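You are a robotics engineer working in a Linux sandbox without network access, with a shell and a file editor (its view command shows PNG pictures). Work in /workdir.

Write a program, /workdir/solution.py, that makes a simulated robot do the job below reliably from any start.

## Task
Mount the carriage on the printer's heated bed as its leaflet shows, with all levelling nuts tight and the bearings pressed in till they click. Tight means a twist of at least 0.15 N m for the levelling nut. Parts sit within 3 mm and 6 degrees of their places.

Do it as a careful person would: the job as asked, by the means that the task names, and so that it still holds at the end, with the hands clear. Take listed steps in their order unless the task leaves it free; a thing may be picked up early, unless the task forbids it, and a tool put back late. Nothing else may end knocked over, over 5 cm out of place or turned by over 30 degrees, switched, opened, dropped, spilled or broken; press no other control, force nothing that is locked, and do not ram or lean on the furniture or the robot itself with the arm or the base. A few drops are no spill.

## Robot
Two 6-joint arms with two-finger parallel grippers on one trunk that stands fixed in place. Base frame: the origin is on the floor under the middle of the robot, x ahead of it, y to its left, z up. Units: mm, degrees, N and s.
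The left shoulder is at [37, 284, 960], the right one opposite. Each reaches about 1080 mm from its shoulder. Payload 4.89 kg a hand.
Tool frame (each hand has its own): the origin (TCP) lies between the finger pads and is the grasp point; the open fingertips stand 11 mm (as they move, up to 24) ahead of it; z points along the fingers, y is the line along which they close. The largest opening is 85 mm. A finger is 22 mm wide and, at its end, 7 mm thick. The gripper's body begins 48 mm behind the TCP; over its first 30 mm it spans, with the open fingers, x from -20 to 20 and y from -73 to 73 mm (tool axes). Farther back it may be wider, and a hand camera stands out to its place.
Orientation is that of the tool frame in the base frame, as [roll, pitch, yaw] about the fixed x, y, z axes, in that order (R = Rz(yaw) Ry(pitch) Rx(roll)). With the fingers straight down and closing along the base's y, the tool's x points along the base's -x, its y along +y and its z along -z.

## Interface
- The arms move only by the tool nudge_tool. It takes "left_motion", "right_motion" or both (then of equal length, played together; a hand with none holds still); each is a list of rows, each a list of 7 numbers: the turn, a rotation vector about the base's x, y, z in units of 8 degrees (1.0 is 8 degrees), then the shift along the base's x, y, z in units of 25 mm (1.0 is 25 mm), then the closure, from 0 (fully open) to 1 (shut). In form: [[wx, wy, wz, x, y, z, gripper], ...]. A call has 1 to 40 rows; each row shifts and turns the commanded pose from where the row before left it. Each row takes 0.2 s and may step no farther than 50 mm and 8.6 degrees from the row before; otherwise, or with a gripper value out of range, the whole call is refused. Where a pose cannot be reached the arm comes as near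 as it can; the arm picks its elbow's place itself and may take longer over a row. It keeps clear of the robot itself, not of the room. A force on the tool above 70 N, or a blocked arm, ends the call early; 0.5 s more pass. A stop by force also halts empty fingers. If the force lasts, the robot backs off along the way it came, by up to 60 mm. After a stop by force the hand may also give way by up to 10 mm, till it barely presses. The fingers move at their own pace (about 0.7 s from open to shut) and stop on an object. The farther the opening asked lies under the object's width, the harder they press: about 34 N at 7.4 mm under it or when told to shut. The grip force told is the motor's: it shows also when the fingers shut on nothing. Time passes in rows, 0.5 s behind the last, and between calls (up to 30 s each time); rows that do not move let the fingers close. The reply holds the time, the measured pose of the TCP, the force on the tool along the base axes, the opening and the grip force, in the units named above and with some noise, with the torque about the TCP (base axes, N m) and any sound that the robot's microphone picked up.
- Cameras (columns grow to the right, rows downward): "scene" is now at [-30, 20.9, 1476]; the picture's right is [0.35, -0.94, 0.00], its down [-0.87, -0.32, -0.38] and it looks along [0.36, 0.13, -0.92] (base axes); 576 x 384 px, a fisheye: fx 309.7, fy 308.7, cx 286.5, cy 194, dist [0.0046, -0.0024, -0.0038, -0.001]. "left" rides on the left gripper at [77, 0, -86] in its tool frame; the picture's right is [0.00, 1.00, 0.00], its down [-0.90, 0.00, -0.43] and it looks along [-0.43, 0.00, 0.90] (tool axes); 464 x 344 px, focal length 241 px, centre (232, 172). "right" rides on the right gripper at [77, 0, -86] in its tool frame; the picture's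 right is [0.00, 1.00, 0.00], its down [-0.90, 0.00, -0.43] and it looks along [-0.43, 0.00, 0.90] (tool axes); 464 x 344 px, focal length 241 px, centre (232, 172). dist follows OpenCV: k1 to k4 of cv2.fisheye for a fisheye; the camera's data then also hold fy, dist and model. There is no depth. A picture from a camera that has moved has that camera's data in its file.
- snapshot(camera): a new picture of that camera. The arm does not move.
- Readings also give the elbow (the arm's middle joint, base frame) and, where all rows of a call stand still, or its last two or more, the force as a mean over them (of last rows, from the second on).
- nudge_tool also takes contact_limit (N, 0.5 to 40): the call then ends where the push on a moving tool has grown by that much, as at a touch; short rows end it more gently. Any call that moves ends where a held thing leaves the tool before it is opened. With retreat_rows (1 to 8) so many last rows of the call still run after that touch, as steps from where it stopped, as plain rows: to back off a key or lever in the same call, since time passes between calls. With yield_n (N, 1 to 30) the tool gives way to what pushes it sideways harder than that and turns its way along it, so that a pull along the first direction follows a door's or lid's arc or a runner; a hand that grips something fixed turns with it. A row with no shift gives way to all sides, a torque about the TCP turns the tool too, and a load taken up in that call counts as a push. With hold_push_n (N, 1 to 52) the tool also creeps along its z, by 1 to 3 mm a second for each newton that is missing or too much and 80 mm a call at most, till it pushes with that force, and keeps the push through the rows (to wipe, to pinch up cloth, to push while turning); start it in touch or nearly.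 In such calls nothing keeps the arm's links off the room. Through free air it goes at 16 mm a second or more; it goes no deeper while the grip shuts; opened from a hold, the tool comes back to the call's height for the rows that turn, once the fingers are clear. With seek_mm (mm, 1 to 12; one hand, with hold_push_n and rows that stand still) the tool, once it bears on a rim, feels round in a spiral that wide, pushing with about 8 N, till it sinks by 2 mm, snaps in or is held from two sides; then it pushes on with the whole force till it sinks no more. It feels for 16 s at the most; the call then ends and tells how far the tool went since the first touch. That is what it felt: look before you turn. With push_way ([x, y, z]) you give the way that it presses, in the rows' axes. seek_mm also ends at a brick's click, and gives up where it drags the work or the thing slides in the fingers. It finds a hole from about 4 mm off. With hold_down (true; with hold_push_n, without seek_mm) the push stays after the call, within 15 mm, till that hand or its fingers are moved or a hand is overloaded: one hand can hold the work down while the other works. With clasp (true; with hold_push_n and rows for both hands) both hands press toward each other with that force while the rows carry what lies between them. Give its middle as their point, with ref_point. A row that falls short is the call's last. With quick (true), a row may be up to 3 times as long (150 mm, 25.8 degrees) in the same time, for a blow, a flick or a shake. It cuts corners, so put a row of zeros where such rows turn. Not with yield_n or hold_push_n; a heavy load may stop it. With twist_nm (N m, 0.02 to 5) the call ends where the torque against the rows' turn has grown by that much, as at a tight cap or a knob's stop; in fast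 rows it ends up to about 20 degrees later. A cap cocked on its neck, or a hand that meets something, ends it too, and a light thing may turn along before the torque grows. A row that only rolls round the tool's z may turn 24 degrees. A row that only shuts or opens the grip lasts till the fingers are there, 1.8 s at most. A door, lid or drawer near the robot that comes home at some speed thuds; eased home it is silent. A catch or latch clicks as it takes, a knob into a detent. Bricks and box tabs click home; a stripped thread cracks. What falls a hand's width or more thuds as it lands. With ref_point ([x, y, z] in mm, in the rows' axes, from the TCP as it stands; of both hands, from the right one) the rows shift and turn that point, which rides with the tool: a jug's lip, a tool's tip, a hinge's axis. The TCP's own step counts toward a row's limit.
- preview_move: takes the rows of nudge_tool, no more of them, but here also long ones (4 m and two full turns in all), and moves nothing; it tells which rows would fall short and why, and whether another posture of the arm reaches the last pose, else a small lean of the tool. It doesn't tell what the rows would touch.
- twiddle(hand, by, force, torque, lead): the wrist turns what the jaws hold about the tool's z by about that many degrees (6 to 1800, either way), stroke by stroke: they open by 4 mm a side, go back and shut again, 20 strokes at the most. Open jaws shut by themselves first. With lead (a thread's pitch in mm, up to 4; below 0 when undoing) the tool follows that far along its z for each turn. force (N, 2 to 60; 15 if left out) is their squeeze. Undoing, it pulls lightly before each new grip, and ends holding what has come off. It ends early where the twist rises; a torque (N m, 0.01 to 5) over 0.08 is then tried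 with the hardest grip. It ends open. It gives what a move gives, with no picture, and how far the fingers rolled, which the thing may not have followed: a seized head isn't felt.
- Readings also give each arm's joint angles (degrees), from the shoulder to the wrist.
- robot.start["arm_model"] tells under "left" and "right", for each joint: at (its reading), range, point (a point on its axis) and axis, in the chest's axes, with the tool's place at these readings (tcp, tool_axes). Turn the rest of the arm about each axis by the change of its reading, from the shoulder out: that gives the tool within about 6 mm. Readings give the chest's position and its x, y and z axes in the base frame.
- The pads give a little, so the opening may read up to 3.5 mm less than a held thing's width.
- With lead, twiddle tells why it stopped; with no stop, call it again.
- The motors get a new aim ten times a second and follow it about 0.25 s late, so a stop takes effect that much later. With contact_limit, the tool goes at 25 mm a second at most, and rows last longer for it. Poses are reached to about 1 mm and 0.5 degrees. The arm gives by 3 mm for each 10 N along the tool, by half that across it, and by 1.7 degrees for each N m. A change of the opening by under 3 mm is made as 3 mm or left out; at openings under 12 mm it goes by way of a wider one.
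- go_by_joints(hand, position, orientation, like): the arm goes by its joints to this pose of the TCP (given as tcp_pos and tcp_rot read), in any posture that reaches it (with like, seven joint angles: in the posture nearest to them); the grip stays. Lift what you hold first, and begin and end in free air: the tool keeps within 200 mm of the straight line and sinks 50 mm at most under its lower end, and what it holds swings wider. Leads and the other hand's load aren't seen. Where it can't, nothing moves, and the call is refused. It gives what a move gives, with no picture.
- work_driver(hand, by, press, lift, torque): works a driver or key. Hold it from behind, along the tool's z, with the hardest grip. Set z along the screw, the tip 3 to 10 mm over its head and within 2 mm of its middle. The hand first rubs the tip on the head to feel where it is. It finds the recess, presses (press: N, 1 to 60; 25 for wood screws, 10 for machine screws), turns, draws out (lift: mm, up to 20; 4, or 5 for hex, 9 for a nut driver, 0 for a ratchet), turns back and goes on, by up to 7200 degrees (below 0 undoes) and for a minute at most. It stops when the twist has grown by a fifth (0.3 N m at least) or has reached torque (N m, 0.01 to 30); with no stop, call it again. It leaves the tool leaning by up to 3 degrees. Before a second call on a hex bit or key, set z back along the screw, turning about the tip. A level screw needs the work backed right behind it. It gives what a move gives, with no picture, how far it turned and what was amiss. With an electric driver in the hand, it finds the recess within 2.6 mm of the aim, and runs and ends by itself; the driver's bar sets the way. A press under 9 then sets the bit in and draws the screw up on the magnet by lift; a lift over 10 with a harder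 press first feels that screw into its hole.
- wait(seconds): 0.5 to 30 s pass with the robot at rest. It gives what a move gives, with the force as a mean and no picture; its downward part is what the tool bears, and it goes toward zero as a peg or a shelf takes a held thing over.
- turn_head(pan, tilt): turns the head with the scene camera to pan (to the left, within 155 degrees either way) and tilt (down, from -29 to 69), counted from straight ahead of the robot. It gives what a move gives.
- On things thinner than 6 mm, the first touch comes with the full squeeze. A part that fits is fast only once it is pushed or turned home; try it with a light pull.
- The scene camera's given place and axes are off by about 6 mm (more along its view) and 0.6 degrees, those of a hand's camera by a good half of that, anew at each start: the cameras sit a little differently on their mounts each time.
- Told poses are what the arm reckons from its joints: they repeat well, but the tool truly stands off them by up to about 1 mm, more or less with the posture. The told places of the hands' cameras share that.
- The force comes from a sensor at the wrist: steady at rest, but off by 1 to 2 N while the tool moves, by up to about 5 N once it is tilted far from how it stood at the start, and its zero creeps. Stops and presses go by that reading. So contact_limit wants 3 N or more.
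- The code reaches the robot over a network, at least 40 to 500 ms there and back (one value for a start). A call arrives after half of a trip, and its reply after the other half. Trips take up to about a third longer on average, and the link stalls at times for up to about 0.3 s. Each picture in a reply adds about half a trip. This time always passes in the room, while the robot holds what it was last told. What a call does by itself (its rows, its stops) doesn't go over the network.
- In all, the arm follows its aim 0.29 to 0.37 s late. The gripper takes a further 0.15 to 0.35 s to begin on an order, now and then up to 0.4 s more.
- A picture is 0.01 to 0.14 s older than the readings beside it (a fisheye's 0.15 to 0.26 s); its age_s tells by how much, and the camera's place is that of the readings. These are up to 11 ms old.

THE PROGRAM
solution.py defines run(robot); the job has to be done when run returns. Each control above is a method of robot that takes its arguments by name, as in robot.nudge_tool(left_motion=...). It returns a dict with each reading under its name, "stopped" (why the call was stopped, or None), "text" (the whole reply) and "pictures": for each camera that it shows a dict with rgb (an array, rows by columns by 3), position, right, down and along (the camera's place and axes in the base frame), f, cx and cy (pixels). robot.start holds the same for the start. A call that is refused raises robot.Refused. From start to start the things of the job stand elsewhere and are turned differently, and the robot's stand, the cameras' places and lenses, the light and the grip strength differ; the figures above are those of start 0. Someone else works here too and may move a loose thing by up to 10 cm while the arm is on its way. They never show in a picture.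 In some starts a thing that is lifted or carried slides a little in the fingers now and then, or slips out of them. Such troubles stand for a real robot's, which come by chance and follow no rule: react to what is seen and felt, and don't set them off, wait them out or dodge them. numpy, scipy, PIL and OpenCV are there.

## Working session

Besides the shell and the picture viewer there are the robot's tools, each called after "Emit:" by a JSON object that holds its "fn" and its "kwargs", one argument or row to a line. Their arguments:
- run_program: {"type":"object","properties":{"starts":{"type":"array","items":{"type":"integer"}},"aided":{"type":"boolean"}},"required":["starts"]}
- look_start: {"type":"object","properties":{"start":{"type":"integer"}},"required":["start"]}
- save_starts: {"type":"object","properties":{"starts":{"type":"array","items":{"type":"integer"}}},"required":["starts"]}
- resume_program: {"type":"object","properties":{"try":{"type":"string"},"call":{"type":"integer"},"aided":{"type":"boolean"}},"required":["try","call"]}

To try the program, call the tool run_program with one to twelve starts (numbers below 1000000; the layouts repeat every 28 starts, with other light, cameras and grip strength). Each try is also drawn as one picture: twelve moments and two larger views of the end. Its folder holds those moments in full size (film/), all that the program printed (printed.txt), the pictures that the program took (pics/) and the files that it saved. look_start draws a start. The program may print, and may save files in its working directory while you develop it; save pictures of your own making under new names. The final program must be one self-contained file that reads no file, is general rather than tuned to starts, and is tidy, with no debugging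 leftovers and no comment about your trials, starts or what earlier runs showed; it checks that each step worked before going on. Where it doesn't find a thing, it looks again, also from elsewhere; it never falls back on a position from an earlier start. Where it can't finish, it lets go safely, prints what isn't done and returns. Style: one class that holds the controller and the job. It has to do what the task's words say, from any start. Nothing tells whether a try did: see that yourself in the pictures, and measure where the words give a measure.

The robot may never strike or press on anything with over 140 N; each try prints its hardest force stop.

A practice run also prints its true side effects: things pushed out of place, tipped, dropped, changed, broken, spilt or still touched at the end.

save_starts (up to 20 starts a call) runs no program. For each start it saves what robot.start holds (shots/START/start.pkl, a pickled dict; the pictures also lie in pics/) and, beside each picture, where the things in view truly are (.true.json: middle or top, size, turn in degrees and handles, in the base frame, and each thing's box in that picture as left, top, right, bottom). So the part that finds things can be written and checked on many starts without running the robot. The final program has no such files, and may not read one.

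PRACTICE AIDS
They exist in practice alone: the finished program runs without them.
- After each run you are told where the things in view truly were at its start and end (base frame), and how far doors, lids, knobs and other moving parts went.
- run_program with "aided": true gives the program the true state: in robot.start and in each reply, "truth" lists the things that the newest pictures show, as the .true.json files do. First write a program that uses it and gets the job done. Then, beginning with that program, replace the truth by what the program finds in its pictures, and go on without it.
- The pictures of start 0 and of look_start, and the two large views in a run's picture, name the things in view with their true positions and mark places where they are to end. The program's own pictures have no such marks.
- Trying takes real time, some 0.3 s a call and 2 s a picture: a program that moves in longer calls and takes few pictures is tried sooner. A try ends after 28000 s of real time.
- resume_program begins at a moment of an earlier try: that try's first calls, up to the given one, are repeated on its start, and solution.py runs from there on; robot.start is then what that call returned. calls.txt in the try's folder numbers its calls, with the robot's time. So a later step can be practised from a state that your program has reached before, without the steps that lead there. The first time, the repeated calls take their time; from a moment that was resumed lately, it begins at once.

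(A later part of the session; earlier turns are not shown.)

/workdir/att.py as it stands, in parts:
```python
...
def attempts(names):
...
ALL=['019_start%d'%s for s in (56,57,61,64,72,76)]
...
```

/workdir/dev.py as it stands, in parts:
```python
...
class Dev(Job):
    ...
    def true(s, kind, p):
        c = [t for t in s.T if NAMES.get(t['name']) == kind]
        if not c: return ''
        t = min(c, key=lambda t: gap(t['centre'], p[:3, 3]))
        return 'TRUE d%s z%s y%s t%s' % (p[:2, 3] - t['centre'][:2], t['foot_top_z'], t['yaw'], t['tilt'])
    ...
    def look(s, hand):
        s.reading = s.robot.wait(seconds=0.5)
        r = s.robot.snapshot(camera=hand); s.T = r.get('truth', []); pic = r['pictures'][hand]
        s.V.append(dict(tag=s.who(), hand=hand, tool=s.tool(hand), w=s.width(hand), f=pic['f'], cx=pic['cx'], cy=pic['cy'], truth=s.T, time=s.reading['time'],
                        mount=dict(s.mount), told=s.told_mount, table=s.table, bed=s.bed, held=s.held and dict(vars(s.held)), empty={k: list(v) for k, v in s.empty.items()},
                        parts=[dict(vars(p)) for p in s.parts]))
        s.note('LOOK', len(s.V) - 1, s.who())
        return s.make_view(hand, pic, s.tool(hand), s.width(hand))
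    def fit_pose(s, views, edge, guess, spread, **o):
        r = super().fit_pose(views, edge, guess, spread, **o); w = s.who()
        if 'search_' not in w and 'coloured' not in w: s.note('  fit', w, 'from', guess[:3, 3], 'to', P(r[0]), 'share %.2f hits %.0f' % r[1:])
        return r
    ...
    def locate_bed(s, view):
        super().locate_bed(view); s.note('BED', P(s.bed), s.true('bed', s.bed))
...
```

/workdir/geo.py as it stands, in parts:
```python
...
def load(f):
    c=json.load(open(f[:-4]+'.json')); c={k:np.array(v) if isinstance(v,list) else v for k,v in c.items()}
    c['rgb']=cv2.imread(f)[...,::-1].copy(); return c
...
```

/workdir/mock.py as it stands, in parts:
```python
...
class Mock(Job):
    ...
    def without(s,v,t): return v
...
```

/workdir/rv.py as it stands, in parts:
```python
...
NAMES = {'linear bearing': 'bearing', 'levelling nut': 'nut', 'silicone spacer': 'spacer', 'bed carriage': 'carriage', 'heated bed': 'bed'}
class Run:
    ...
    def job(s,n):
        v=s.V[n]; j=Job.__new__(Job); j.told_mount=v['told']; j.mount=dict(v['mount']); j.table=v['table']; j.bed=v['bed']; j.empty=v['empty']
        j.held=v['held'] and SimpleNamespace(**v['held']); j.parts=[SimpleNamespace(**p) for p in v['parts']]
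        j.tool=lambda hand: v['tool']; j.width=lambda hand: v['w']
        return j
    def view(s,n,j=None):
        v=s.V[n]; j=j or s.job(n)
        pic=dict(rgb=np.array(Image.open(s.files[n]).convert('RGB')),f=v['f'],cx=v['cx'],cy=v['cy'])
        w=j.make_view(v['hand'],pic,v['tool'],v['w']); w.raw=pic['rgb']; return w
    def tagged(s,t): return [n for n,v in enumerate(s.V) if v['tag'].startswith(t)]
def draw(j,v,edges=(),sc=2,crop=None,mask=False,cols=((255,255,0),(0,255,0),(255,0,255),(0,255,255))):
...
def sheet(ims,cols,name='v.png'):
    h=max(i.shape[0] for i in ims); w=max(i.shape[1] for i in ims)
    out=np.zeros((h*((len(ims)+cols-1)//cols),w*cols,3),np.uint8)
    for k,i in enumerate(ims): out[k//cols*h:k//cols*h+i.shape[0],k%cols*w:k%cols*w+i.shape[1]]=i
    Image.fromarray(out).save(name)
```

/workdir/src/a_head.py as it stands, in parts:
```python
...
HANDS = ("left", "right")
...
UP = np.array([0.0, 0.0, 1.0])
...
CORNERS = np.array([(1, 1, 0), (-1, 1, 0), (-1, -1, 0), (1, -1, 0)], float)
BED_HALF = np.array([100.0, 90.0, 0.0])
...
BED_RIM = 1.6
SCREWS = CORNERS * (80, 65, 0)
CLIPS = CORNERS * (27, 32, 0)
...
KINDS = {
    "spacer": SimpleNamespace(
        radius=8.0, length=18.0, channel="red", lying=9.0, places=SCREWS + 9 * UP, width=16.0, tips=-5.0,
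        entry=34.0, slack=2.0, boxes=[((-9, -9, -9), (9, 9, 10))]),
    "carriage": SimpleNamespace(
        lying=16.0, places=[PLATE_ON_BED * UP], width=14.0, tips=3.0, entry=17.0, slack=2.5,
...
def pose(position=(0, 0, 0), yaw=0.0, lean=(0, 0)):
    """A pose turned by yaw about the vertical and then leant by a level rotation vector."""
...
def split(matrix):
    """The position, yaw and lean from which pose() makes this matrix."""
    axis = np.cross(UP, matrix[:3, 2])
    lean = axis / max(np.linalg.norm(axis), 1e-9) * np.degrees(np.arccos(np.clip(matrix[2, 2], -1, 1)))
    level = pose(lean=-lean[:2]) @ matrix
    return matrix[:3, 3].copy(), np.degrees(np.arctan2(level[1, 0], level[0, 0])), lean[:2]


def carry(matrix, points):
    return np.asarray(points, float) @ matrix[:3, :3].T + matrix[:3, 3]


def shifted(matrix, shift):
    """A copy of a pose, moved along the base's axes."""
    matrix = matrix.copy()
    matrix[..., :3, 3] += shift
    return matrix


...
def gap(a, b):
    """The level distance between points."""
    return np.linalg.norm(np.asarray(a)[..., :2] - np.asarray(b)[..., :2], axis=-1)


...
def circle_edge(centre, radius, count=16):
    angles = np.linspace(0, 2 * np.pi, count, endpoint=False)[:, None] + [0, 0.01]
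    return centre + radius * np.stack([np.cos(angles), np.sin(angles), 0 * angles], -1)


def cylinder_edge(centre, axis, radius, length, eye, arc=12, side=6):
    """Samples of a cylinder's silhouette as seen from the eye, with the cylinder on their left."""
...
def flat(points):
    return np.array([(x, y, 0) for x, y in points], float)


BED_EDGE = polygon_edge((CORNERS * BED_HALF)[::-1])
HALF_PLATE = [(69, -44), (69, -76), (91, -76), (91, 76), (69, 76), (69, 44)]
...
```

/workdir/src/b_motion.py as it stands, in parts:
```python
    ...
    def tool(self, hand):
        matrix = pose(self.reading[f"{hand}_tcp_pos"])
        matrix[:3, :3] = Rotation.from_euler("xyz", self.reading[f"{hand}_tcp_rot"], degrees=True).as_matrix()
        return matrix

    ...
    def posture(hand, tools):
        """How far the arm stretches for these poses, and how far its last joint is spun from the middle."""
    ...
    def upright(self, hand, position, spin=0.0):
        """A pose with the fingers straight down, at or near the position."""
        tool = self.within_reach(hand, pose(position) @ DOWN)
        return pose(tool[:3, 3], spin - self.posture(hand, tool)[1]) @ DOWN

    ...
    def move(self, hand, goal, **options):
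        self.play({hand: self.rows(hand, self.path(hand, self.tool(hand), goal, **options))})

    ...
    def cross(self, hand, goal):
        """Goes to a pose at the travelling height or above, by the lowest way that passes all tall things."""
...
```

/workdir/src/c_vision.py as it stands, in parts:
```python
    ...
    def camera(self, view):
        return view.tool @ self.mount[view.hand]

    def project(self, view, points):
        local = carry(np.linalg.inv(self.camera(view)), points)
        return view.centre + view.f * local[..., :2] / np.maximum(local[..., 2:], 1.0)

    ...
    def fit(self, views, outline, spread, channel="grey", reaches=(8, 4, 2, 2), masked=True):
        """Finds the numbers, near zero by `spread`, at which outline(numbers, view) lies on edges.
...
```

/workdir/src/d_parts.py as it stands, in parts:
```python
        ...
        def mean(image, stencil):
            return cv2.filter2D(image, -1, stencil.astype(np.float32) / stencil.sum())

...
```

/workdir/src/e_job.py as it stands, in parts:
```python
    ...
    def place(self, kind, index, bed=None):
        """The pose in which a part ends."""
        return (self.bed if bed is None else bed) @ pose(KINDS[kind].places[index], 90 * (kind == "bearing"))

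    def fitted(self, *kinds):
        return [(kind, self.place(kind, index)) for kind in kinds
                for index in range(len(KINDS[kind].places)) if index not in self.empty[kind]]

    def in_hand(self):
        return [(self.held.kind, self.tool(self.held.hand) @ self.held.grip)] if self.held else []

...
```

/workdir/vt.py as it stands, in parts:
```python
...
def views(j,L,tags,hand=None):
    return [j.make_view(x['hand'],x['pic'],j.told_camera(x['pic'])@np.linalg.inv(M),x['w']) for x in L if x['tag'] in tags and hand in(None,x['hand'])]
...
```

View /workdir/v.png

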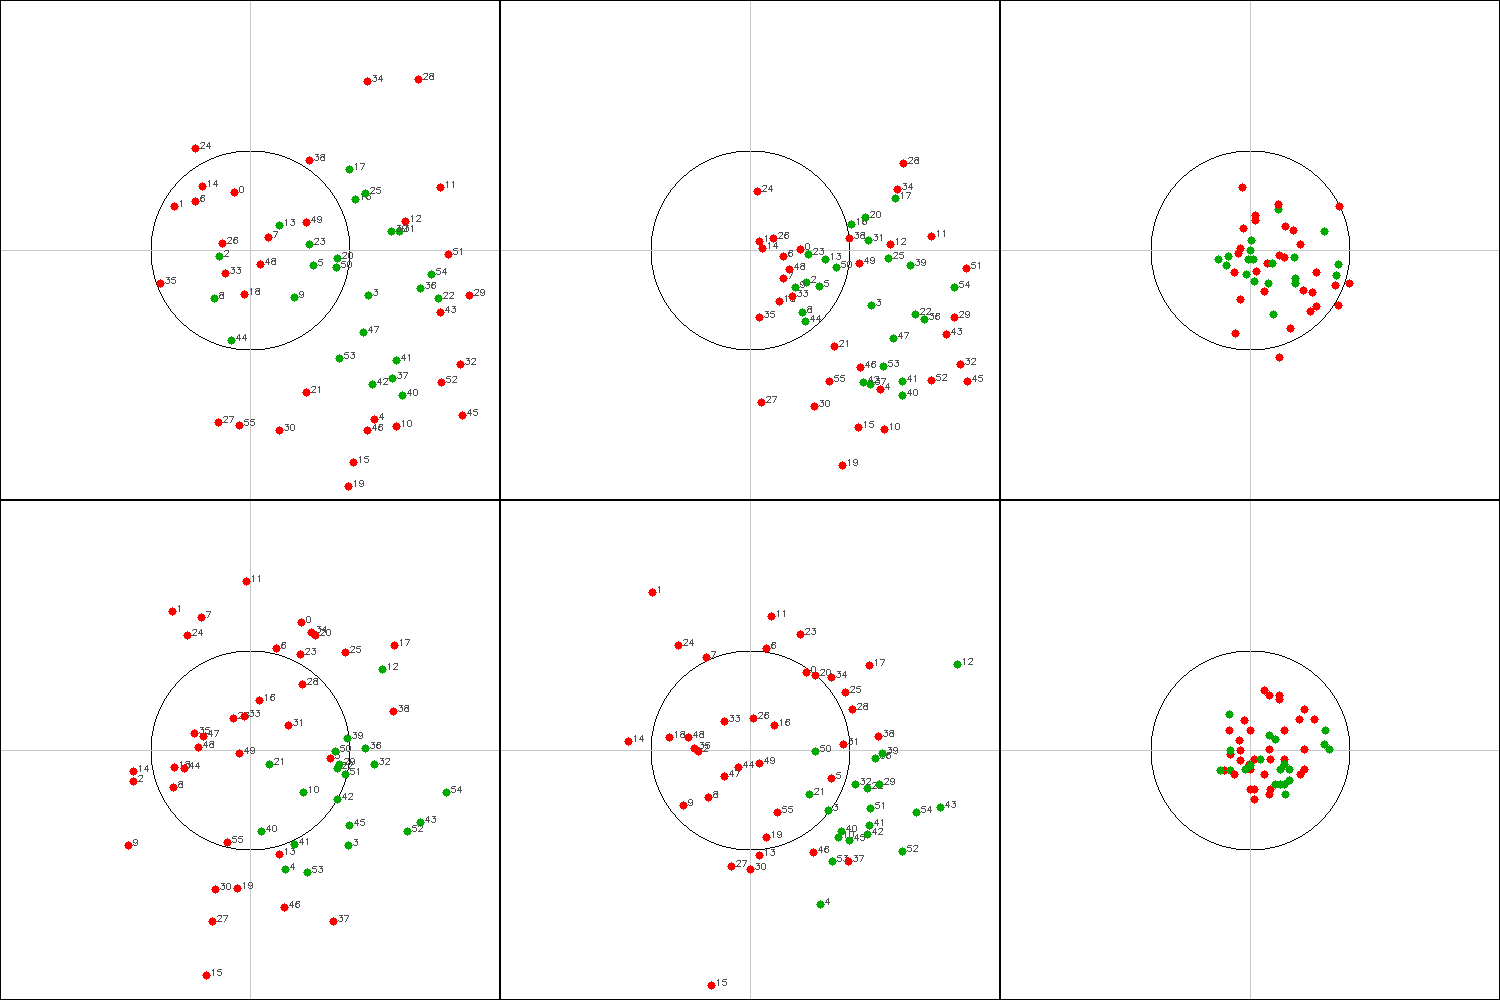

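```bash
cd /workdir && cat > x2.py <<'EOF'
def body(j,hand):
    top=j.tool(hand)
    at=lambda z:shifted(top,UP*(z-top[2,3]))
    for z in (960,930,900,880,860,850,840,830,820,810,820,830,840,860,900,960):
        j.move(hand,at(z)); j.look(hand)
    mid=j.bed[:3,3]
    for z in (900,830):
        for spin in (-160,-120,-80,-40,0,40,80,120,160)[::1 if z==900 else -1]:
            j.move(hand,j.upright(hand,[*mid[:2],z],spin)); j.look(hand)
    for d in range(-40,41,10):
        j.move(hand,j.upright(hand,[mid[0]+d,mid[1],900],0)); j.look(hand)
    for d in range(-40,41,10):
        j.move(hand,j.upright(hand,[mid[0],mid[1]+d,900],0)); j.look(hand)
EOF
python3 mkexp.py x2.py 019_start64:23
```

```text
019_start64:23 runs/019_start64 call 113
```

Emit:
{"fn": "resume_program", "kwargs": {
  "try": "019_start64",
  "call": 113
}}

```text
start 64: the program ran to its end; ended at 379 s after 156 calls; force stops 0; side effects: hb spacer2 is still touched; picture: runs/022_start64/film.png
truly, at the start (base frame, mm): heated bed middle [640.0, -67.0, 759.0], turned -45.0 degrees; bed carriage middle [493.0, 83.0, 763.0], turned 40.0 degrees; levelling nut middle [550.0, -194.0, 747.0], turned 61.0 degrees; linear bearing middle [767.0, -2.0, 747.0], turned -85.0 degrees; levelling nut middle [712.0, -272.0, 747.0], turned 164.0 degrees; linear bearing middle [623.0, -235.0, 747.0], turned -125.0 degrees; levelling nut middle [727.0, -352.0, 747.0], turned 73.0 degrees; linear bearing middle [649.0, -290.0, 747.0], turned -72.0 degrees; levelling nut middle [940.0, -129.0, 747.0], turned 116.0 degrees; linear bearing middle [494.0, -116.0, 747.0], turned -27.0 degrees; printer bed leaflet middle [793.0, 182.0, 873.0], turned -52.0 degrees; red lead middle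 [846.0, -450.0, 742.0]; blue lead middle [910.0, -387.0, 742.0]; red plug middle [912.0, -549.0, 746.0], turned -135.0 degrees; red plug middle [944.0, -516.0, 746.0], turned -135.0 degrees; bearing rack middle [824.0, -173.0, 743.0], turned -45.0 degrees
truly, at the end (base frame, mm): heated bed middle [640.0, -67.0, 759.0], turned -45.0 degrees; bed carriage middle [493.0, 83.0, 763.0], turned 40.0 degrees; silicone spacer middle [649.0, -170.0, 754.0], turned 129.0 degrees; silicone spacer middle [641.0, -27.0, 882.0], turned -90.0 degrees; silicone spacer middle [537.0, -57.0, 754.0], turned -140.0 degrees; silicone spacer middle [351.0, 104.0, 749.0], turned 90.0 degrees; levelling nut middle [550.0, -194.0, 747.0], turned 61.0 degrees; linear bearing middle [767.0, -2.0, 747.0], turned -85.0 degrees; levelling nut middle [712.0, -272.0, 747.0], turned 164.0 degrees; linear bearing middle [623.0, -235.0, 747.0], turned -125.0 degrees; levelling nut middle [727.0, -352.0, 747.0], turned 73.0 degrees; levelling nut middle [940.0, -129.0, 747.0], turned 116.0 degrees; carriage rest middle [493.0, 83.0, 746.0], turned 40.0 degrees; printer bed leaflet middle [793.0, 182.0, 873.0], turned -52.0 degrees; bearing rack middle [824.0, -173.0, 743.0], turned -45.0 degrees
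```

```bash
cd /workdir && cat > t19.py <<'EOF'
from att import *
R=Run('022_start64'); R.files=R.files[-len(R.V):]
for n in range(len(R.V)):
    j=R.job(n); v=R.view(n); j.locate_bed(v); s=carry(j.bed,SCREWS)
    if n==0: k=gap(s,v.tool[:3,3]).argmin(); s0=s[k]; b0=j.bed
    vm=j.without(v,j.fitted(*KINDS)+j.in_hand())
    b,sh,hits=j.fit_pose([vm],j.bed_edge,j.bed,(20,20,5,5,0,0),reaches=(2,2))
    print(n,v.tool[:3,3].round(1),'%.0f'%j.posture('right',v.tool)[1],'screw(tool)',(s[k]-s0)@v.tool[:3,:2] if n<16 else '', 'mid',(j.bed-b0)[:2,3],'%.2f'%split(j.bed)[1],'free',(b-b0)[:3,3],'%.0f'%hits)
EOF
python3 t19.py
```

```text
0 [741.6 -78.3 960.1] 153 screw(tool) [0. 0.] mid [0. 0.] 135.15 free [-0.31  0.1  -2.19] 102
1 [743.1 -78.1 930.1] 153 screw(tool) [ 0.05 -0.12] mid [0.07 0.15] 135.13 free [-0.25  0.25 -1.32] 98
2 [742.7 -79.  899.8] 153 screw(tool) [0.49 0.01] mid [ 0.49 -0.03] 135.12 free [ 0.26  0.   -0.98] 96
3 [743.  -77.9 880. ] 153 screw(tool) [ 0.69 -0.16] mid [0.71 0.06] 135.13 free [ 0.54  0.1  -0.71] 85
4 [742.8 -78.9 860.6] 153 screw(tool) [ 0.61 -0.  ] mid [0.61 0.01] 135.08 free [ 0.61  0.   -0.02] 77
5 [742.6 -78.1 849.4] 153 screw(tool) [ 0.68 -0.3 ] mid [0.73 0.23] 135.12 free [0.74 0.23 0.04] 75
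6 [742.5 -78.2 840. ] 153 screw(tool) [ 0.59 -0.11] mid [0.61 0.08] 135.11 free [0.67 0.06 0.24] 77
7 [742.8 -78.  830.6] 153 screw(tool) [ 0.85 -0.3 ] mid [0.9  0.27] 135.08 free [0.97 0.24 0.22] 74
8 [742.6 -79.  819.7] 153 screw(tool) [ 0.79 -0.1 ] mid [0.82 0.14] 135.05 free [0.98 0.07 0.52] 69
9 [742.9 -78.3 810. ] 153 screw(tool) [ 1.04 -0.18] mid [1.07 0.16] 135.06 free [1.25 0.14 0.48] 64
10 [742.8 -78.3 820. ] 153 screw(tool) [ 0.97 -0.19] mid [1.01 0.15] 135.08 free [1.07 0.13 0.19] 71
11 [742.7 -78.5 829.6] 153 screw(tool) [0.84 0.02] mid [ 0.83 -0.04] 135.08 free [ 0.85 -0.06  0.03] 72
12 [742.7 -78.4 840. ] 153 screw(tool) [ 0.8  -0.14] mid [0.82 0.04] 135.12 free [0.83 0.04 0.03] 77
13 [742.7 -78.3 860.3] 153 screw(tool) [ 0.79 -0.24] mid [0.82 0.17] 135.11 free [ 0.77  0.19 -0.2 ] 77
14 [742.5 -78.6 900.1] 153 screw(tool) [0.39 0.  ] mid [ 0.38 -0.08] 135.16 free [ 0.17 -0.02 -0.88] 95
15 [742.6 -78.4 959.7] 153 screw(tool) [ 0.09 -0.03] mid [ 0.09 -0.03] 135.17 free [-0.3   0.12 -2.19] 103
16 [641.3 -66.7 901.1] -160 screw(tool)  mid [ 1.01 -0.39] 135.22 free [ 0.97 -0.33 -0.95] 123
17 [640.3 -67.5 900.2] -120 screw(tool)  mid [ 1.18 -0.39] 135.16 free [ 1.17 -0.36 -0.44] 130
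18 [639.2 -66.6 900.1] -80 screw(tool)  mid [ 1.13 -0.54] 135.21 free [ 1.15 -0.52 -0.61] 145
19 [640.  -67.4 900.1] -40 screw(tool)  mid [ 1.28 -0.16] 135.23 free [ 1.25 -0.16 -0.65] 131
20 [640.1 -66.3 900.4] -0 screw(tool)  mid [ 1.31 -0.24] 135.23 free [ 1.3  -0.25 -0.43] 133
21 [640.  -67.1 900.4] 40 screw(tool)  mid [ 1.19 -0.03] 135.17 free [ 1.19 -0.04 -0.44] 137
22 [640.2 -66.9 899.3] 80 screw(tool)  mid [1.32 0.11] 135.12 free [ 1.32  0.09 -0.56] 127
23 [639.1 -66.9 899.8] 120 screw(tool)  mid [ 0.96 -0.02] 135.20 free [ 1.02 -0.04 -0.66] 140
24 [639.7 -66.6 899.8] 160 screw(tool)  mid [1.07 0.04] 135.23 free [ 1.16 -0.02 -0.78] 121
25 [639.7 -67.6 829.8] 160 screw(tool)  mid [1.31 0.02] 135.22 free [1.31 0.02 0.11] 112
26 [639.6 -66.8 829.8] 120 screw(tool)  mid [ 1.19 -0.23] 135.20 free [ 1.15 -0.22  0.17] 118
27 [639.7 -66.8 829.8] 80 screw(tool)  mid [ 1.29 -0.26] 135.20 free [ 1.25 -0.23  0.27] 108
28 [639.5 -66.8 829.6] 40 screw(tool)  mid [ 0.89 -0.39] 135.10 free [ 0.89 -0.38  0.22] 119
29 [640.6 -66.7 830.8] 0 screw(tool)  mid [ 0.76 -0.18] 135.15 free [ 0.89 -0.22  0.53] 110
30 [639.8 -66.6 830.1] -40 screw(tool)  mid [ 0.92 -0.09] 135.19 free [ 0.96 -0.08  0.15] 105
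31 [639.8 -67.4 830. ] -80 screw(tool)  mid [ 0.92 -0.14] 135.09 free [ 0.93 -0.15  0.08] 113
32 [640.1 -66.7 830.1] -120 screw(tool)  mid [1.21 0.01] 135.20 free [ 1.24 -0.04  0.26] 114
33 [640.2 -66.7 829.9] -160 screw(tool)  mid [1.54 0.08] 135.23 free [1.55 0.08 0.08] 114
34 [599.9 -66.7 898.9] -0 screw(tool)  mid [ 1.37 -0.12] 135.16 free [ 1.4  -0.05 -0.83] 118
35 [610.3 -66.7 900.2] 0 screw(tool)  mid [1.35 0.18] 135.17 free [ 1.39  0.2  -0.53] 121
36 [619.4 -67.2 900.2] -0 screw(tool)  mid [ 1.24 -0.14] 135.18 free [ 1.26 -0.12 -0.61] 126
37 [630.  -67.5 899.9] -0 screw(tool)  mid [ 1.37 -0.16] 135.18 free [ 1.35 -0.13 -0.52] 130
38 [640.  -67.  900.1] 0 screw(tool)  mid [ 1.64 -0.32] 135.17 free [ 1.59 -0.28 -0.72] 132
39 [649.5 -67.1 899.4] -0 screw(tool)  mid [ 1.28 -0.07] 135.19 free [ 1.26 -0.07 -0.55] 129
40 [660.3 -66.8 900.3] -0 screw(tool)  mid [ 1.09 -0.14] 135.26 free [ 1.08 -0.13 -0.3 ] 125
41 [669.5 -67.  900.3] 0 screw(tool)  mid [ 0.96 -0.16] 135.29 free [ 0.97 -0.13 -0.33] 118
42 [679.8 -67.2 900.3] -0 screw(tool)  mid [ 0.99 -0.19] 135.20 free [ 0.97 -0.13 -0.43] 114
43 [ 639.6 -106.8  899.9] 0 screw(tool)  mid [ 1.19 -0.11] 135.20 free [ 1.18 -0.06 -0.25] 120
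44 [640.1 -97.  899.9] -0 screw(tool)  mid [ 1.06 -0.11] 135.20 free [ 1.05 -0.03 -0.39] 127
45 [640.6 -87.3 900. ] -0 screw(tool)  mid [ 1.13 -0.1 ] 135.22 free [ 1.13 -0.05 -0.42] 132
46 [639.6 -76.7 899.6] -0 screw(tool)  mid [ 1.12 -0.19] 135.24 free [ 1.07 -0.11 -0.72] 133
47 [640.1 -66.7 900.4] 0 screw(tool)  mid [ 0.99 -0.08] 135.18 free [ 0.97 -0.08 -0.4 ] 133
48 [639.4 -57.5 900.3] -0 screw(tool)  mid [ 1.13 -0.1 ] 135.19 free [ 1.12 -0.1  -0.53] 133
49 [640.1 -46.7 899.5] -0 screw(tool)  mid [ 1.39 -0.31] 135.22 free [ 1.39 -0.37 -0.53] 132
50 [639.8 -36.8 900.1] 0 screw(tool)  mid [ 1.16 -0.2 ] 135.24 free [ 1.14 -0.25 -0.74] 137
51 [640.2 -27.1 900.4] -0 screw(tool)  mid [ 1.12 -0.03] 135.25 free [ 1.11 -0.08 -0.53] 143
```

```bash
cd /workdir && cat > t20.py <<'EOF'
from att import *
A=[a for a in attempts(ALL) if a[2]=='spacer']
ims=[]; last=None
for R,n,kind,T,ok in A:
    j=R.job(n); v=R.view(n); j.locate_bed(v); S=carry(j.bed,SCREWS); k=gap(S,v.tool[:3,3]).argmin()
    if last==(R.dir,k): continue
    last=(R.dir,k)
    c=j.project(v,S[k]+25*UP).astype(int)
    pts=np.array([S[k]+UP*h for h in (0,10,20,34)]); e=v.tool@j.held.grip
    im=draw(j,v,[pts,carry(e,circle_edge(9*UP,3,12)[:,0]),carry(e,[(0,0,9)])],sc=6,crop=(c[0]-18,c[1]-24,c[0]+18,c[1]+80)).copy()
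    cv2.putText(im,'%s%s k%d'%(R.dir[-2:],v.hand[0],k),(5,20),0,.7,(0,255,0),2); ims.append(im)
print(len(ims)); sheet(ims[:16],8)
EOF
python3 t20.py
```

```text
17
```

View /workdir/v.png

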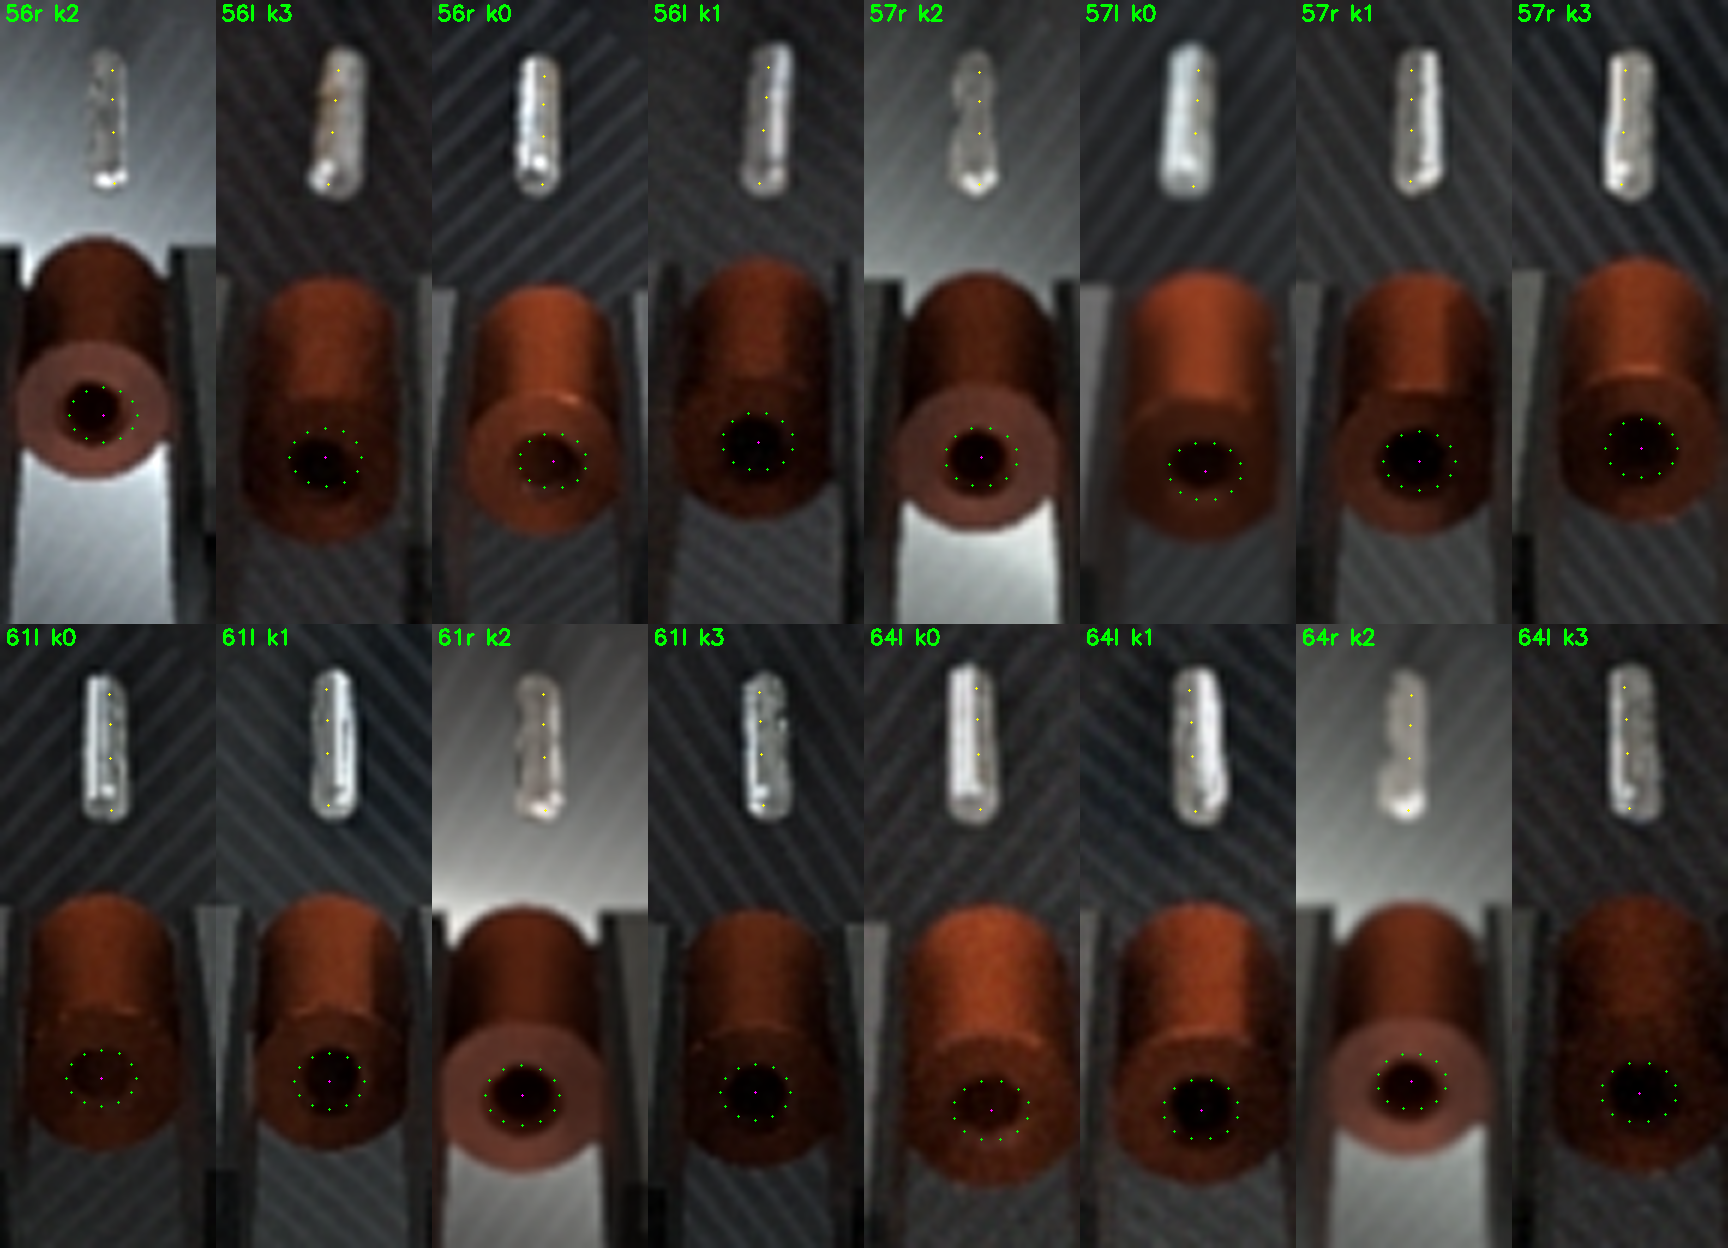

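```bash
cd /workdir && python3 - <<'EOF'
import json,glob,collections
C=collections.Counter()
for f in glob.glob('shots/*/pics/*.true.json'):
    for t in json.load(open(f)):
        if t['name'] in('heated bed','bed carriage'): C[t['name'],tuple(t['size'])]+=1
print(C)
EOF
cat > t21.py <<'EOF'
from att import *
def bundle(R,ns,gamma,free_f,hand):
    j=R.job(ns[-1]); j.mount=dict(R.V[-1]['mount']); views=[R.view(n,j) for n in ns]
    if j.held: views=[j.without(v,j.fitted(*KINDS)+[(j.held.kind,v.tool@j.held.grip)]) for v in views]
    for v in views:
        v.grey=cv2.GaussianBlur((255*(v.raw/255.)**gamma).mean(2).astype(np.float32),(0,0),0.6)*(1 if gamma==1 else 2); v.f0=v.f; v.centre=v.centre-.5
    j.bed=j.fit_pose(views,j.bed_edge,j.bed,(20,20,0,5,0,0))[0]
    p,yaw,_=split(j.bed); m0=j.mount[hand]
    def outline(x,v):
        c=pose(x[:3]); c[:3,:3]=Rotation.from_rotvec(x[3:6],degrees=True).as_matrix(); j.mount[hand]=m0@c
        bed=pose(p+[*x[6:8],0],yaw+x[8]); v.f=v.f0*(1+x[13]/100); eye=j.camera(v)[:3,3]
        sc=[cylinder_edge(m,UP,2.1+x[14],28.,eye,arc=0,side=12) for m in carry(bed,CORNERS*(80+x[11],65+x[12],0)+16*UP)]
        return np.concatenate([carry(bed,BED_EDGE*(1-np.array([1.6+x[9],1.6+x[10],0])/(BED_HALF+UP))),*sc])
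    x,sh,hits=j.fit(views,outline,(4,4,4,.5,.5,.5,20,20,5,2,2,2,2,free_f,.5),reaches=(4,3,2,2))
    print(R.dir[-11:],hand[0],'g',gamma,'cam',x[:6],'inset',1.6+x[9:11],'screw',(80,65)+x[11:13],'f%% %.2f r %.2f'%(x[13],2.1+x[14]),'%.2f'%sh)
R=Run('022_start64'); R.files=R.files[-len(R.V):]
for g in (1,2.2):
    for ff in (1e-3,3): bundle(R,list(range(0,34)),g,ff,'right')
for name in ALL:
    R=Run(name)
    for hand in HANDS: bundle(R,[n for n in R.tagged('calib') if R.V[n]['hand']==hand],1,1e-3,hand)
EOF
python3 t21.py
```

```text
022_start64 r g 1 cam [ 0.28  1.11  1.62  0.37 -0.15 -0.01] inset [2.32 2.24] screw [79.21 65.14] f% -0.00 r 2.67 0.95
022_start64 r g 1 cam [ 0.26  0.4   3.1   0.23 -0.15 -0.01] inset [2.03 1.97] screw [79.57 65.45] f% -1.06 r 2.69 0.95
022_start64 r g 2.2 cam [ 0.08  0.98  1.49  0.34 -0.11  0.02] inset [2.09 2.03] screw [79.29 63.95] f% -0.00 r 1.42 0.93
022_start64 r g 2.2 cam [ 0.17  0.37  2.76  0.22 -0.13  0.02] inset [1.86 1.81] screw [79.62 64.26] f% -0.90 r 1.46 0.93
019_start56 l g 1 cam [ 0.42 -0.53  0.58  0.02 -0.17 -0.09] inset [1.79 1.8 ] screw [79.92 66.  ] f% -0.00 r 2.68 0.91
019_start56 r g 1 cam [-1.12 -0.62  0.66  0.01  0.1   0.1 ] inset [1.95 1.87] screw [80.3  66.46] f% -0.00 r 1.97 0.85
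019_start57 l g 1 cam [ 0.21 -0.56  0.19  0.   -0.14 -0.06] inset [1.77 1.88] screw [80.02 65.88] f% -0.00 r 2.70 0.89
019_start57 r g 1 cam [-0.05 -0.42  0.49  0.04 -0.08 -0.05] inset [1.78 1.81] screw [79.83 65.93] f% -0.00 r 2.57 0.90
019_start61 l g 1 cam [-0.02 -0.63  0.12 -0.01 -0.09 -0.04] inset [1.71 1.71] screw [79.72 65.69] f% -0.00 r 2.56 0.97
019_start61 r g 1 cam [-0.1  -0.33  0.39  0.05 -0.08 -0.03] inset [1.69 1.75] screw [79.72 65.85] f% -0.00 r 2.63 0.92
019_start64 l g 1 cam [-0.12 -0.24  0.4   0.06 -0.07 -0.04] inset [1.77 1.82] screw [79.68 65.72] f% -0.00 r 2.66 0.98
019_start64 r g 1 cam [ 0.33 -0.43  0.36  0.03 -0.16 -0.11] inset [1.92 1.94] screw [79.93 65.96] f% -0.00 r 2.76 0.90
019_start72 l g 1 cam [-0.14 -0.83 -0.03 -0.05 -0.06 -0.05] inset [1.84 1.86] screw [79.79 65.74] f% -0.00 r 2.64 0.86
019_start72 r g 1 cam [-0.36 -0.38 -0.4   0.02 -0.03 -0.02] inset [1.96 1.95] screw [79.89 65.62] f% -0.00 r 2.54 0.89
019_start76 l g 1 cam [ 0.44 -1.02  0.55 -0.07 -0.18 -0.08] inset [1.87 2.06] screw [79.91 66.05] f% -0.00 r 2.43 0.90
019_start76 r g 1 cam [-0.59 -0.54  0.22 -0.    0.01  0.01] inset [1.69 1.62] screw [79.54 65.86] f% -0.00 r 2.56 0.91Traceback (most recent call last):
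  File "<stdin>", line 5, in <module>
TypeError: string indices must be integers, not 'str'
```

```bash
cd /workdir && cat > t22.py <<'EOF'
from att import *
import collections
D=collections.defaultdict(set); sizes=collections.Counter()
for d in glob.glob('runs/*/views.pkl'):
    for V in pickle.load(open(d,'rb')):
        for t in V['truth']:
            if t['name'] in NAMES: sizes[t['name'],tuple(t['size'])]+=1
        for nm,lo,hi in(('levelling nut',770,777),('silicone spacer',752,756),('linear bearing',772,776)):
            P=[tuple(t['centre'][:2]) for t in V['truth'] if t['name']==nm and lo<t['centre'][2]<hi]
            for a in P:
                for b in P:
                    if a<b: D[nm].add((a,b))
print(sizes.most_common(8))
for nm,S in D.items():
    d=np.array([gap(a,b) for a,b in S])
    for c in (54,64,131,160,207):
        x=d[abs(d-c)<4]
        if len(x): print(nm,c,len(x),'%.2f +- %.2f'%(x.mean(),x.std()/len(x)**.5))
EOF
python3 t22.py
```

```text
[(('levelling nut', (34.0, 34.0, 14.0)), 1682), (('linear bearing', (24.0, 15.0, 15.0)), 1350), (('silicone spacer', (16.0, 16.0, 18.0)), 1349), (('heated bed', (200.0, 180.0, 39.0)), 434), (('bed carriage', (182.0, 152.0, 22.0)), 434)]
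silicone spacer 131 32 131.24 +- 0.11
silicone spacer 160 40 159.89 +- 0.12
silicone spacer 207 34 206.89 +- 0.09
levelling nut 131 18 132.03 +- 0.11
levelling nut 160 19 159.94 +- 0.06
levelling nut 207 20 207.30 +- 0.11
linear bearing 54 3 53.99 +- 0.17
linear bearing 64 2 64.02 +- 0.27
```

```bash
cd /workdir && sed -i 's/SCREWS = CORNERS \* (80, 65, 0)/SCREWS = CORNERS * (80, 66, 0)/' src/a_head.py && cat > t23.py <<'EOF'
from att import *
def bundle(R,ns,hand,ff=3,pb=1e-3,blur=0):
    j=R.job(ns[-1]+1); j.mount=dict(R.V[-1]['mount']); views=[R.view(n,j) for n in ns]
    if j.held: views=[j.without(v,j.fitted(*KINDS)+[(j.held.kind,v.tool@j.held.grip)]) for v in views]
    for v in views: v.f0=v.f; v.centre=v.centre-.5
    j.bed=j.fit_pose(views,j.bed_edge,j.bed,(20,20,0,5,0,0))[0]
    p,yaw,_=split(j.bed); m0=j.told_mount[hand]; c0=np.linalg.inv(m0)@j.mount[hand]
    r0=Rotation.from_matrix(c0[:3,:3]).as_rotvec(degrees=True)
    def outline(x,v):
        c=pose(c0[:3,3]+x[:3]); c[:3,:3]=Rotation.from_rotvec(r0+x[3:6],degrees=True).as_matrix(); j.mount[hand]=m0@c
        bed=pose(p+[*x[6:8],0],yaw+x[8]); v.f=v.f0*(1+x[10]/100); eye=j.camera(v)[:3,3]
        sc=[cylinder_edge(m,UP,2.5,28.,eye,arc=0,side=12) for m in carry(bed,SCREWS+16*UP)]
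        d=np.linalg.norm(carry(bed,BED_EDGE)-eye,axis=-1,keepdims=True)/v.f
        return np.concatenate([carry(bed,BED_EDGE*(1-(1.6+x[9]+x[11]*(d-1))/(BED_HALF+UP))),*sc])
    x,sh,hits=j.fit(views,outline,(4,4,4,.5,.5,.5,20,20,5,2,ff,pb),reaches=(4,3,2,2))
    print(R.dir[-11:],hand[0],'cam',(c0[:3,3]+x[:3]).round(1),(r0+x[3:6]),'inset %.2f'%(1.6+x[9]),'f%% %.2f pb %.2f'%(x[10],x[11]),'%.3f'%sh, views[0].f0)
R=Run('022_start64'); R.files=R.files[-len(R.V):]
bundle(R,list(range(0,34)),'right'); bundle(R,list(range(0,34)),'right',3,1); bundle(R,list(range(0,34)),'right',1e-3,1)
for name in ALL:
    R=Run(name)
    for hand in HANDS: 
        ns=[n for n in range(12) if R.V[n]['hand']==hand]
        bundle(R,ns,hand); bundle(R,ns,hand,1e-3,1)
EOF
python3 t23.py
```

```text
022_start64 r cam [ 1.4 -0.9 -2.1] [ 0.39 -0.13 -0.06] inset 1.77 f% -1.26 pb 0.00 0.955 240.9
022_start64 r cam [ 1.3 -1.  -3.9] [ 0.35 -0.11 -0.07] inset 1.87 f% -0.28 pb 0.96 0.953 240.9
022_start64 r cam [ 1.3 -1.  -4.4] [ 0.35 -0.11 -0.06] inset 1.91 f% -0.00 pb 1.16 0.951 240.9
019_start56 l cam [4.4 2.5 2.4] [-0.01  0.16 -0.  ] inset 2.23 f% -0.50 pb 0.00 0.933 240.9
019_start56 l cam [4.4 2.6 0.1] [-0.03  0.17  0.05] inset 1.72 f% 0.00 pb 0.57 0.945 240.9
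019_start56 r cam [ 1.1  0.5 -7.3] [-0.22  0.03 -0.06] inset 2.04 f% -0.18 pb 0.00 0.910 240.9
019_start56 r cam [ 1.3  0.6 -8.4] [-0.22 -0.01 -0.09] inset 1.70 f% 0.00 pb 0.50 0.910 240.9
019_start57 l cam [ 2.3 -0.9  2.8] [0.22 0.4  0.04] inset 2.31 f% -0.52 pb 0.00 0.910 240.9
019_start57 l cam [ 2.5 -0.8  0.8] [0.2  0.37 0.09] inset 1.97 f% -0.00 pb 0.43 0.928 240.9
019_start57 r cam [0.3 1.9 0.9] [-0.21  0.02 -0.27] inset 1.95 f% 0.02 pb 0.00 0.906 240.9
019_start57 r cam [0.2 2.2 0.5] [-0.14  0.02 -0.26] inset 1.73 f% 0.00 pb 0.45 0.908 240.9
019_start61 l cam [-0.  -0.9 -3.9] [-0.31  0.03  0.15] inset 1.71 f% 0.01 pb 0.00 0.966 240.9
019_start61 l cam [-0.4 -0.9 -4.4] [-0.32  0.1   0.17] inset 1.42 f% 0.00 pb 0.45 0.969 240.9
019_start61 r cam [1.1 1.8 4.7] [-0.31  0.22  0.16] inset 2.05 f% -0.13 pb 0.00 0.936 240.9
019_start61 r cam [1.5 2.  3.7] [-0.27  0.15  0.12] inset 1.70 f% 0.00 pb 0.54 0.942 240.9
019_start64 l cam [-2.9 -1.3  6.2] [ 0.02 -0.28  0.02] inset 1.81 f% -0.44 pb 0.00 0.977 240.9
019_start64 l cam [-3.3 -0.8  4.3] [ 0.09 -0.21  0.06] inset 1.38 f% -0.00 pb 0.71 0.976 240.9
019_start64 r cam [ 1.6 -1.3 -2.8] [ 0.32 -0.22  0.07] inset 2.38 f% -0.34 pb 0.00 0.930 240.9
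019_start64 r cam [ 1.9 -1.  -4.5] [ 0.35 -0.27  0.03] inset 1.93 f% 0.00 pb 0.61 0.938 240.9
019_start72 l cam [ 3.4 -2.4  4.1] [-0.03  0.53  0.27] inset 2.37 f% -0.44 pb 0.00 0.914 240.9
019_start72 l cam [ 3.5 -2.3  2. ] [-0.04  0.53  0.31] inset 1.89 f% -0.00 pb 0.54 0.923 240.9
019_start72 r cam [ 4.8  2.5 -0.9] [ 0.13 -0.5   0.08] inset 1.83 f% -0.51 pb 0.00 0.912 240.9
019_start72 r cam [ 4.6  2.4 -2.5] [ 0.09 -0.45  0.03] inset 1.62 f% -0.00 pb 0.45 0.921 240.9
019_start76 l cam [ 1.  -1.6  1.4] [-0.33 -0.11 -0.08] inset 2.54 f% 0.09 pb 0.00 0.917 240.9
019_start76 l cam [ 0.4 -1.5  0.8] [-0.33 -0.   -0.05] inset 2.14 f% 0.00 pb 0.52 0.926 240.9
019_start76 r cam [-2.  -2.2  3.9] [-0.05 -0.52  0.11] inset 1.64 f% -0.19 pb 0.00 0.928 240.9
019_start76 r cam [-2.  -2.   3.1] [-0.03 -0.51  0.1 ] inset 1.40 f% 0.00 pb 0.39 0.930 240.9
```

```bash
cd /workdir && cat > t24.py <<'EOF'
from att import *
def model(d):
    xi,xo,yo,ya,yw,xw,r,th=d
    H=[(xi,-ya),(xi,-yo),(xo,-yo),(xo,yo),(xi,yo),(xi,ya)]
    H0=HALF_PLATE
    def pe(c,c0):
        out=[]
        for a,b,a0,b0 in zip(c,np.roll(c,-1,0),c0,np.roll(c0,-1,0)):
            L=np.linalg.norm(b0-a0)
            out+=[(a+t*(b-a),a+(t+.1/L)*(b-a)) for t in np.linspace(3/L,1-3/L,int(L/4))]
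        return np.array(out)
    W=lambda xw,yw,xi:flat([(xw,-yw),(xw,yw),(xi,yw),(xi,-yw)])
    E=np.concatenate([pe(np.r_[flat(H),-flat(H)],np.r_[flat(H0),-flat(H0)])]+[pe(s*W(xw,yw,xi),s*W(15,20,69)) for s in(1,-1)])
    return E,np.concatenate([circle_edge(s,r,16)[:,::-1] for s in SCREWS]),th
D0=np.array([69,91,76,44,20,15,3,4.])
def edge(j,c,v,d):
    E,Hh,th=model(d); eye=carry(np.linalg.inv(c),j.camera(v)[:3,3])
    way=E[:,1]-E[:,0]; facing=np.cross(way,eye-E[:,0])[:,2]<0
    return carry(c,np.concatenate([E-th*facing[:,None,None]*UP,Hh]))
for name in ('019_start61','019_start64','019_start57'):
    R=Run(name); ims=[]
    for n,V in enumerate(R.V):
        inh=V['held'] and V['held']['kind']=='carriage'
        if not(inh or (V['tag'].startswith('confirm') and not V['empty']['carriage']) or (V['held'] and V['held']['kind']=='bearing' and len(V['empty']['bearing'])==4)): continue
        j=R.job(n); v=R.view(n); v.centre=v.centre-.5
        g=v.tool@j.held.grip if inh else j.place('carriage',0)
        if j.held and not inh: v=j.without(v,j.fitted('nut','bearing')+j.in_hand())
        c,sh,h=j.fit_pose([v],lambda c,w:edge(j,c,w,D0),g,(5,5,3,2,1,1),reaches=(14,8,4,2,2))
        p,y,l=split(c)
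        x,sh2,h2=j.fit([v],lambda x,w:edge(j,pose(p+x[:3],y+x[3],l+x[4:6]),w,D0+x[6:]),(5,5,3,2,1,1,2,.3,.3,2,2,2,1,1),reaches=(4,3,2,2))
        print(name[-2:],n,V['tag'][:7],(c-g)[:3,3],l,'%.2f %.0f'%(sh,h),D0+x[6:],'%.2f'%sh2)
        ims.append(draw(j,v,[edge(j,c,v,D0)],sc=2))
    if name[-2:]=='61': sheet(ims[:3],2)
EOF
python3 t24.py
```

```text
61 40 put_on< [ 0.53 -0.32 -3.17] [-0.61 -0.5 ] 0.77 145 [69.21 90.78 75.97 44.2  20.26 14.88  3.35  3.98] 0.91
61 41 confirm [ 1.04 -0.19  0.56] [ 0.08 -0.12] 0.74 164 [69.   91.01 75.86 44.14 19.7  14.96  3.54  2.19] 0.86
61 81 put_on< [-0.9  -0.62  0.05] [0.23 0.26] 0.82 100 [70.24 90.99 76.   43.84 19.62 14.89  3.    3.3 ] 0.85
64 34 put_on< [ 0.25 -0.41  0.91] [-0.52 -0.32] 0.84 159 [68.97 90.86 76.01 44.26 20.02 13.78  3.3   3.84] 0.91
64 35 confirm [ 0.7  -0.1   1.27] [ 0.01 -0.16] 0.77 168 [68.57 91.03 75.95 44.33 19.49 15.24  3.4   2.85] 0.84
64 73 put_on< [ 0.08 -0.08  0.34] [0.29 0.48] 0.78 99 [70.13 90.99 76.   43.96 19.34 14.91  3.    3.37] 0.83
57 44 put_on< [ 0.   -0.07  0.35] [-0.77 -0.2 ] 0.76 143 [68.17 90.84 76.02 44.24 19.99 14.87  3.34  4.01] 0.86
57 53 put_on< [-0.16 -0.04  1.02] [-0.61  0.49] 0.84 159 [69.03 90.89 75.99 44.2  20.03 14.96  3.33  3.99] 0.90
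57 54 put_on< [ 0.3  -0.22  0.22] [-0.35 -0.38] 0.82 156 [69.06 90.92 76.03 44.23 20.15 14.9   3.32  3.94] 0.88
57 55 put_on< [ 0.41 -0.2   0.17] [-0.72 -0.18] 0.81 154 [68.98 90.87 75.99 44.25 20.04 13.73  3.33  3.84] 0.87
57 56 put_on< [ 0.35 -0.18  0.2 ] [-0.5  -0.15] 0.80 152 [68.97 90.87 75.96 44.23 19.98 13.7   3.34  3.86] 0.88
57 57 put_on< [ 0.46 -0.21  0.25] [-0.27  0.21] 0.81 155 [68.95 90.84 75.98 44.24 19.97 13.65  3.34  3.85] 0.87
```

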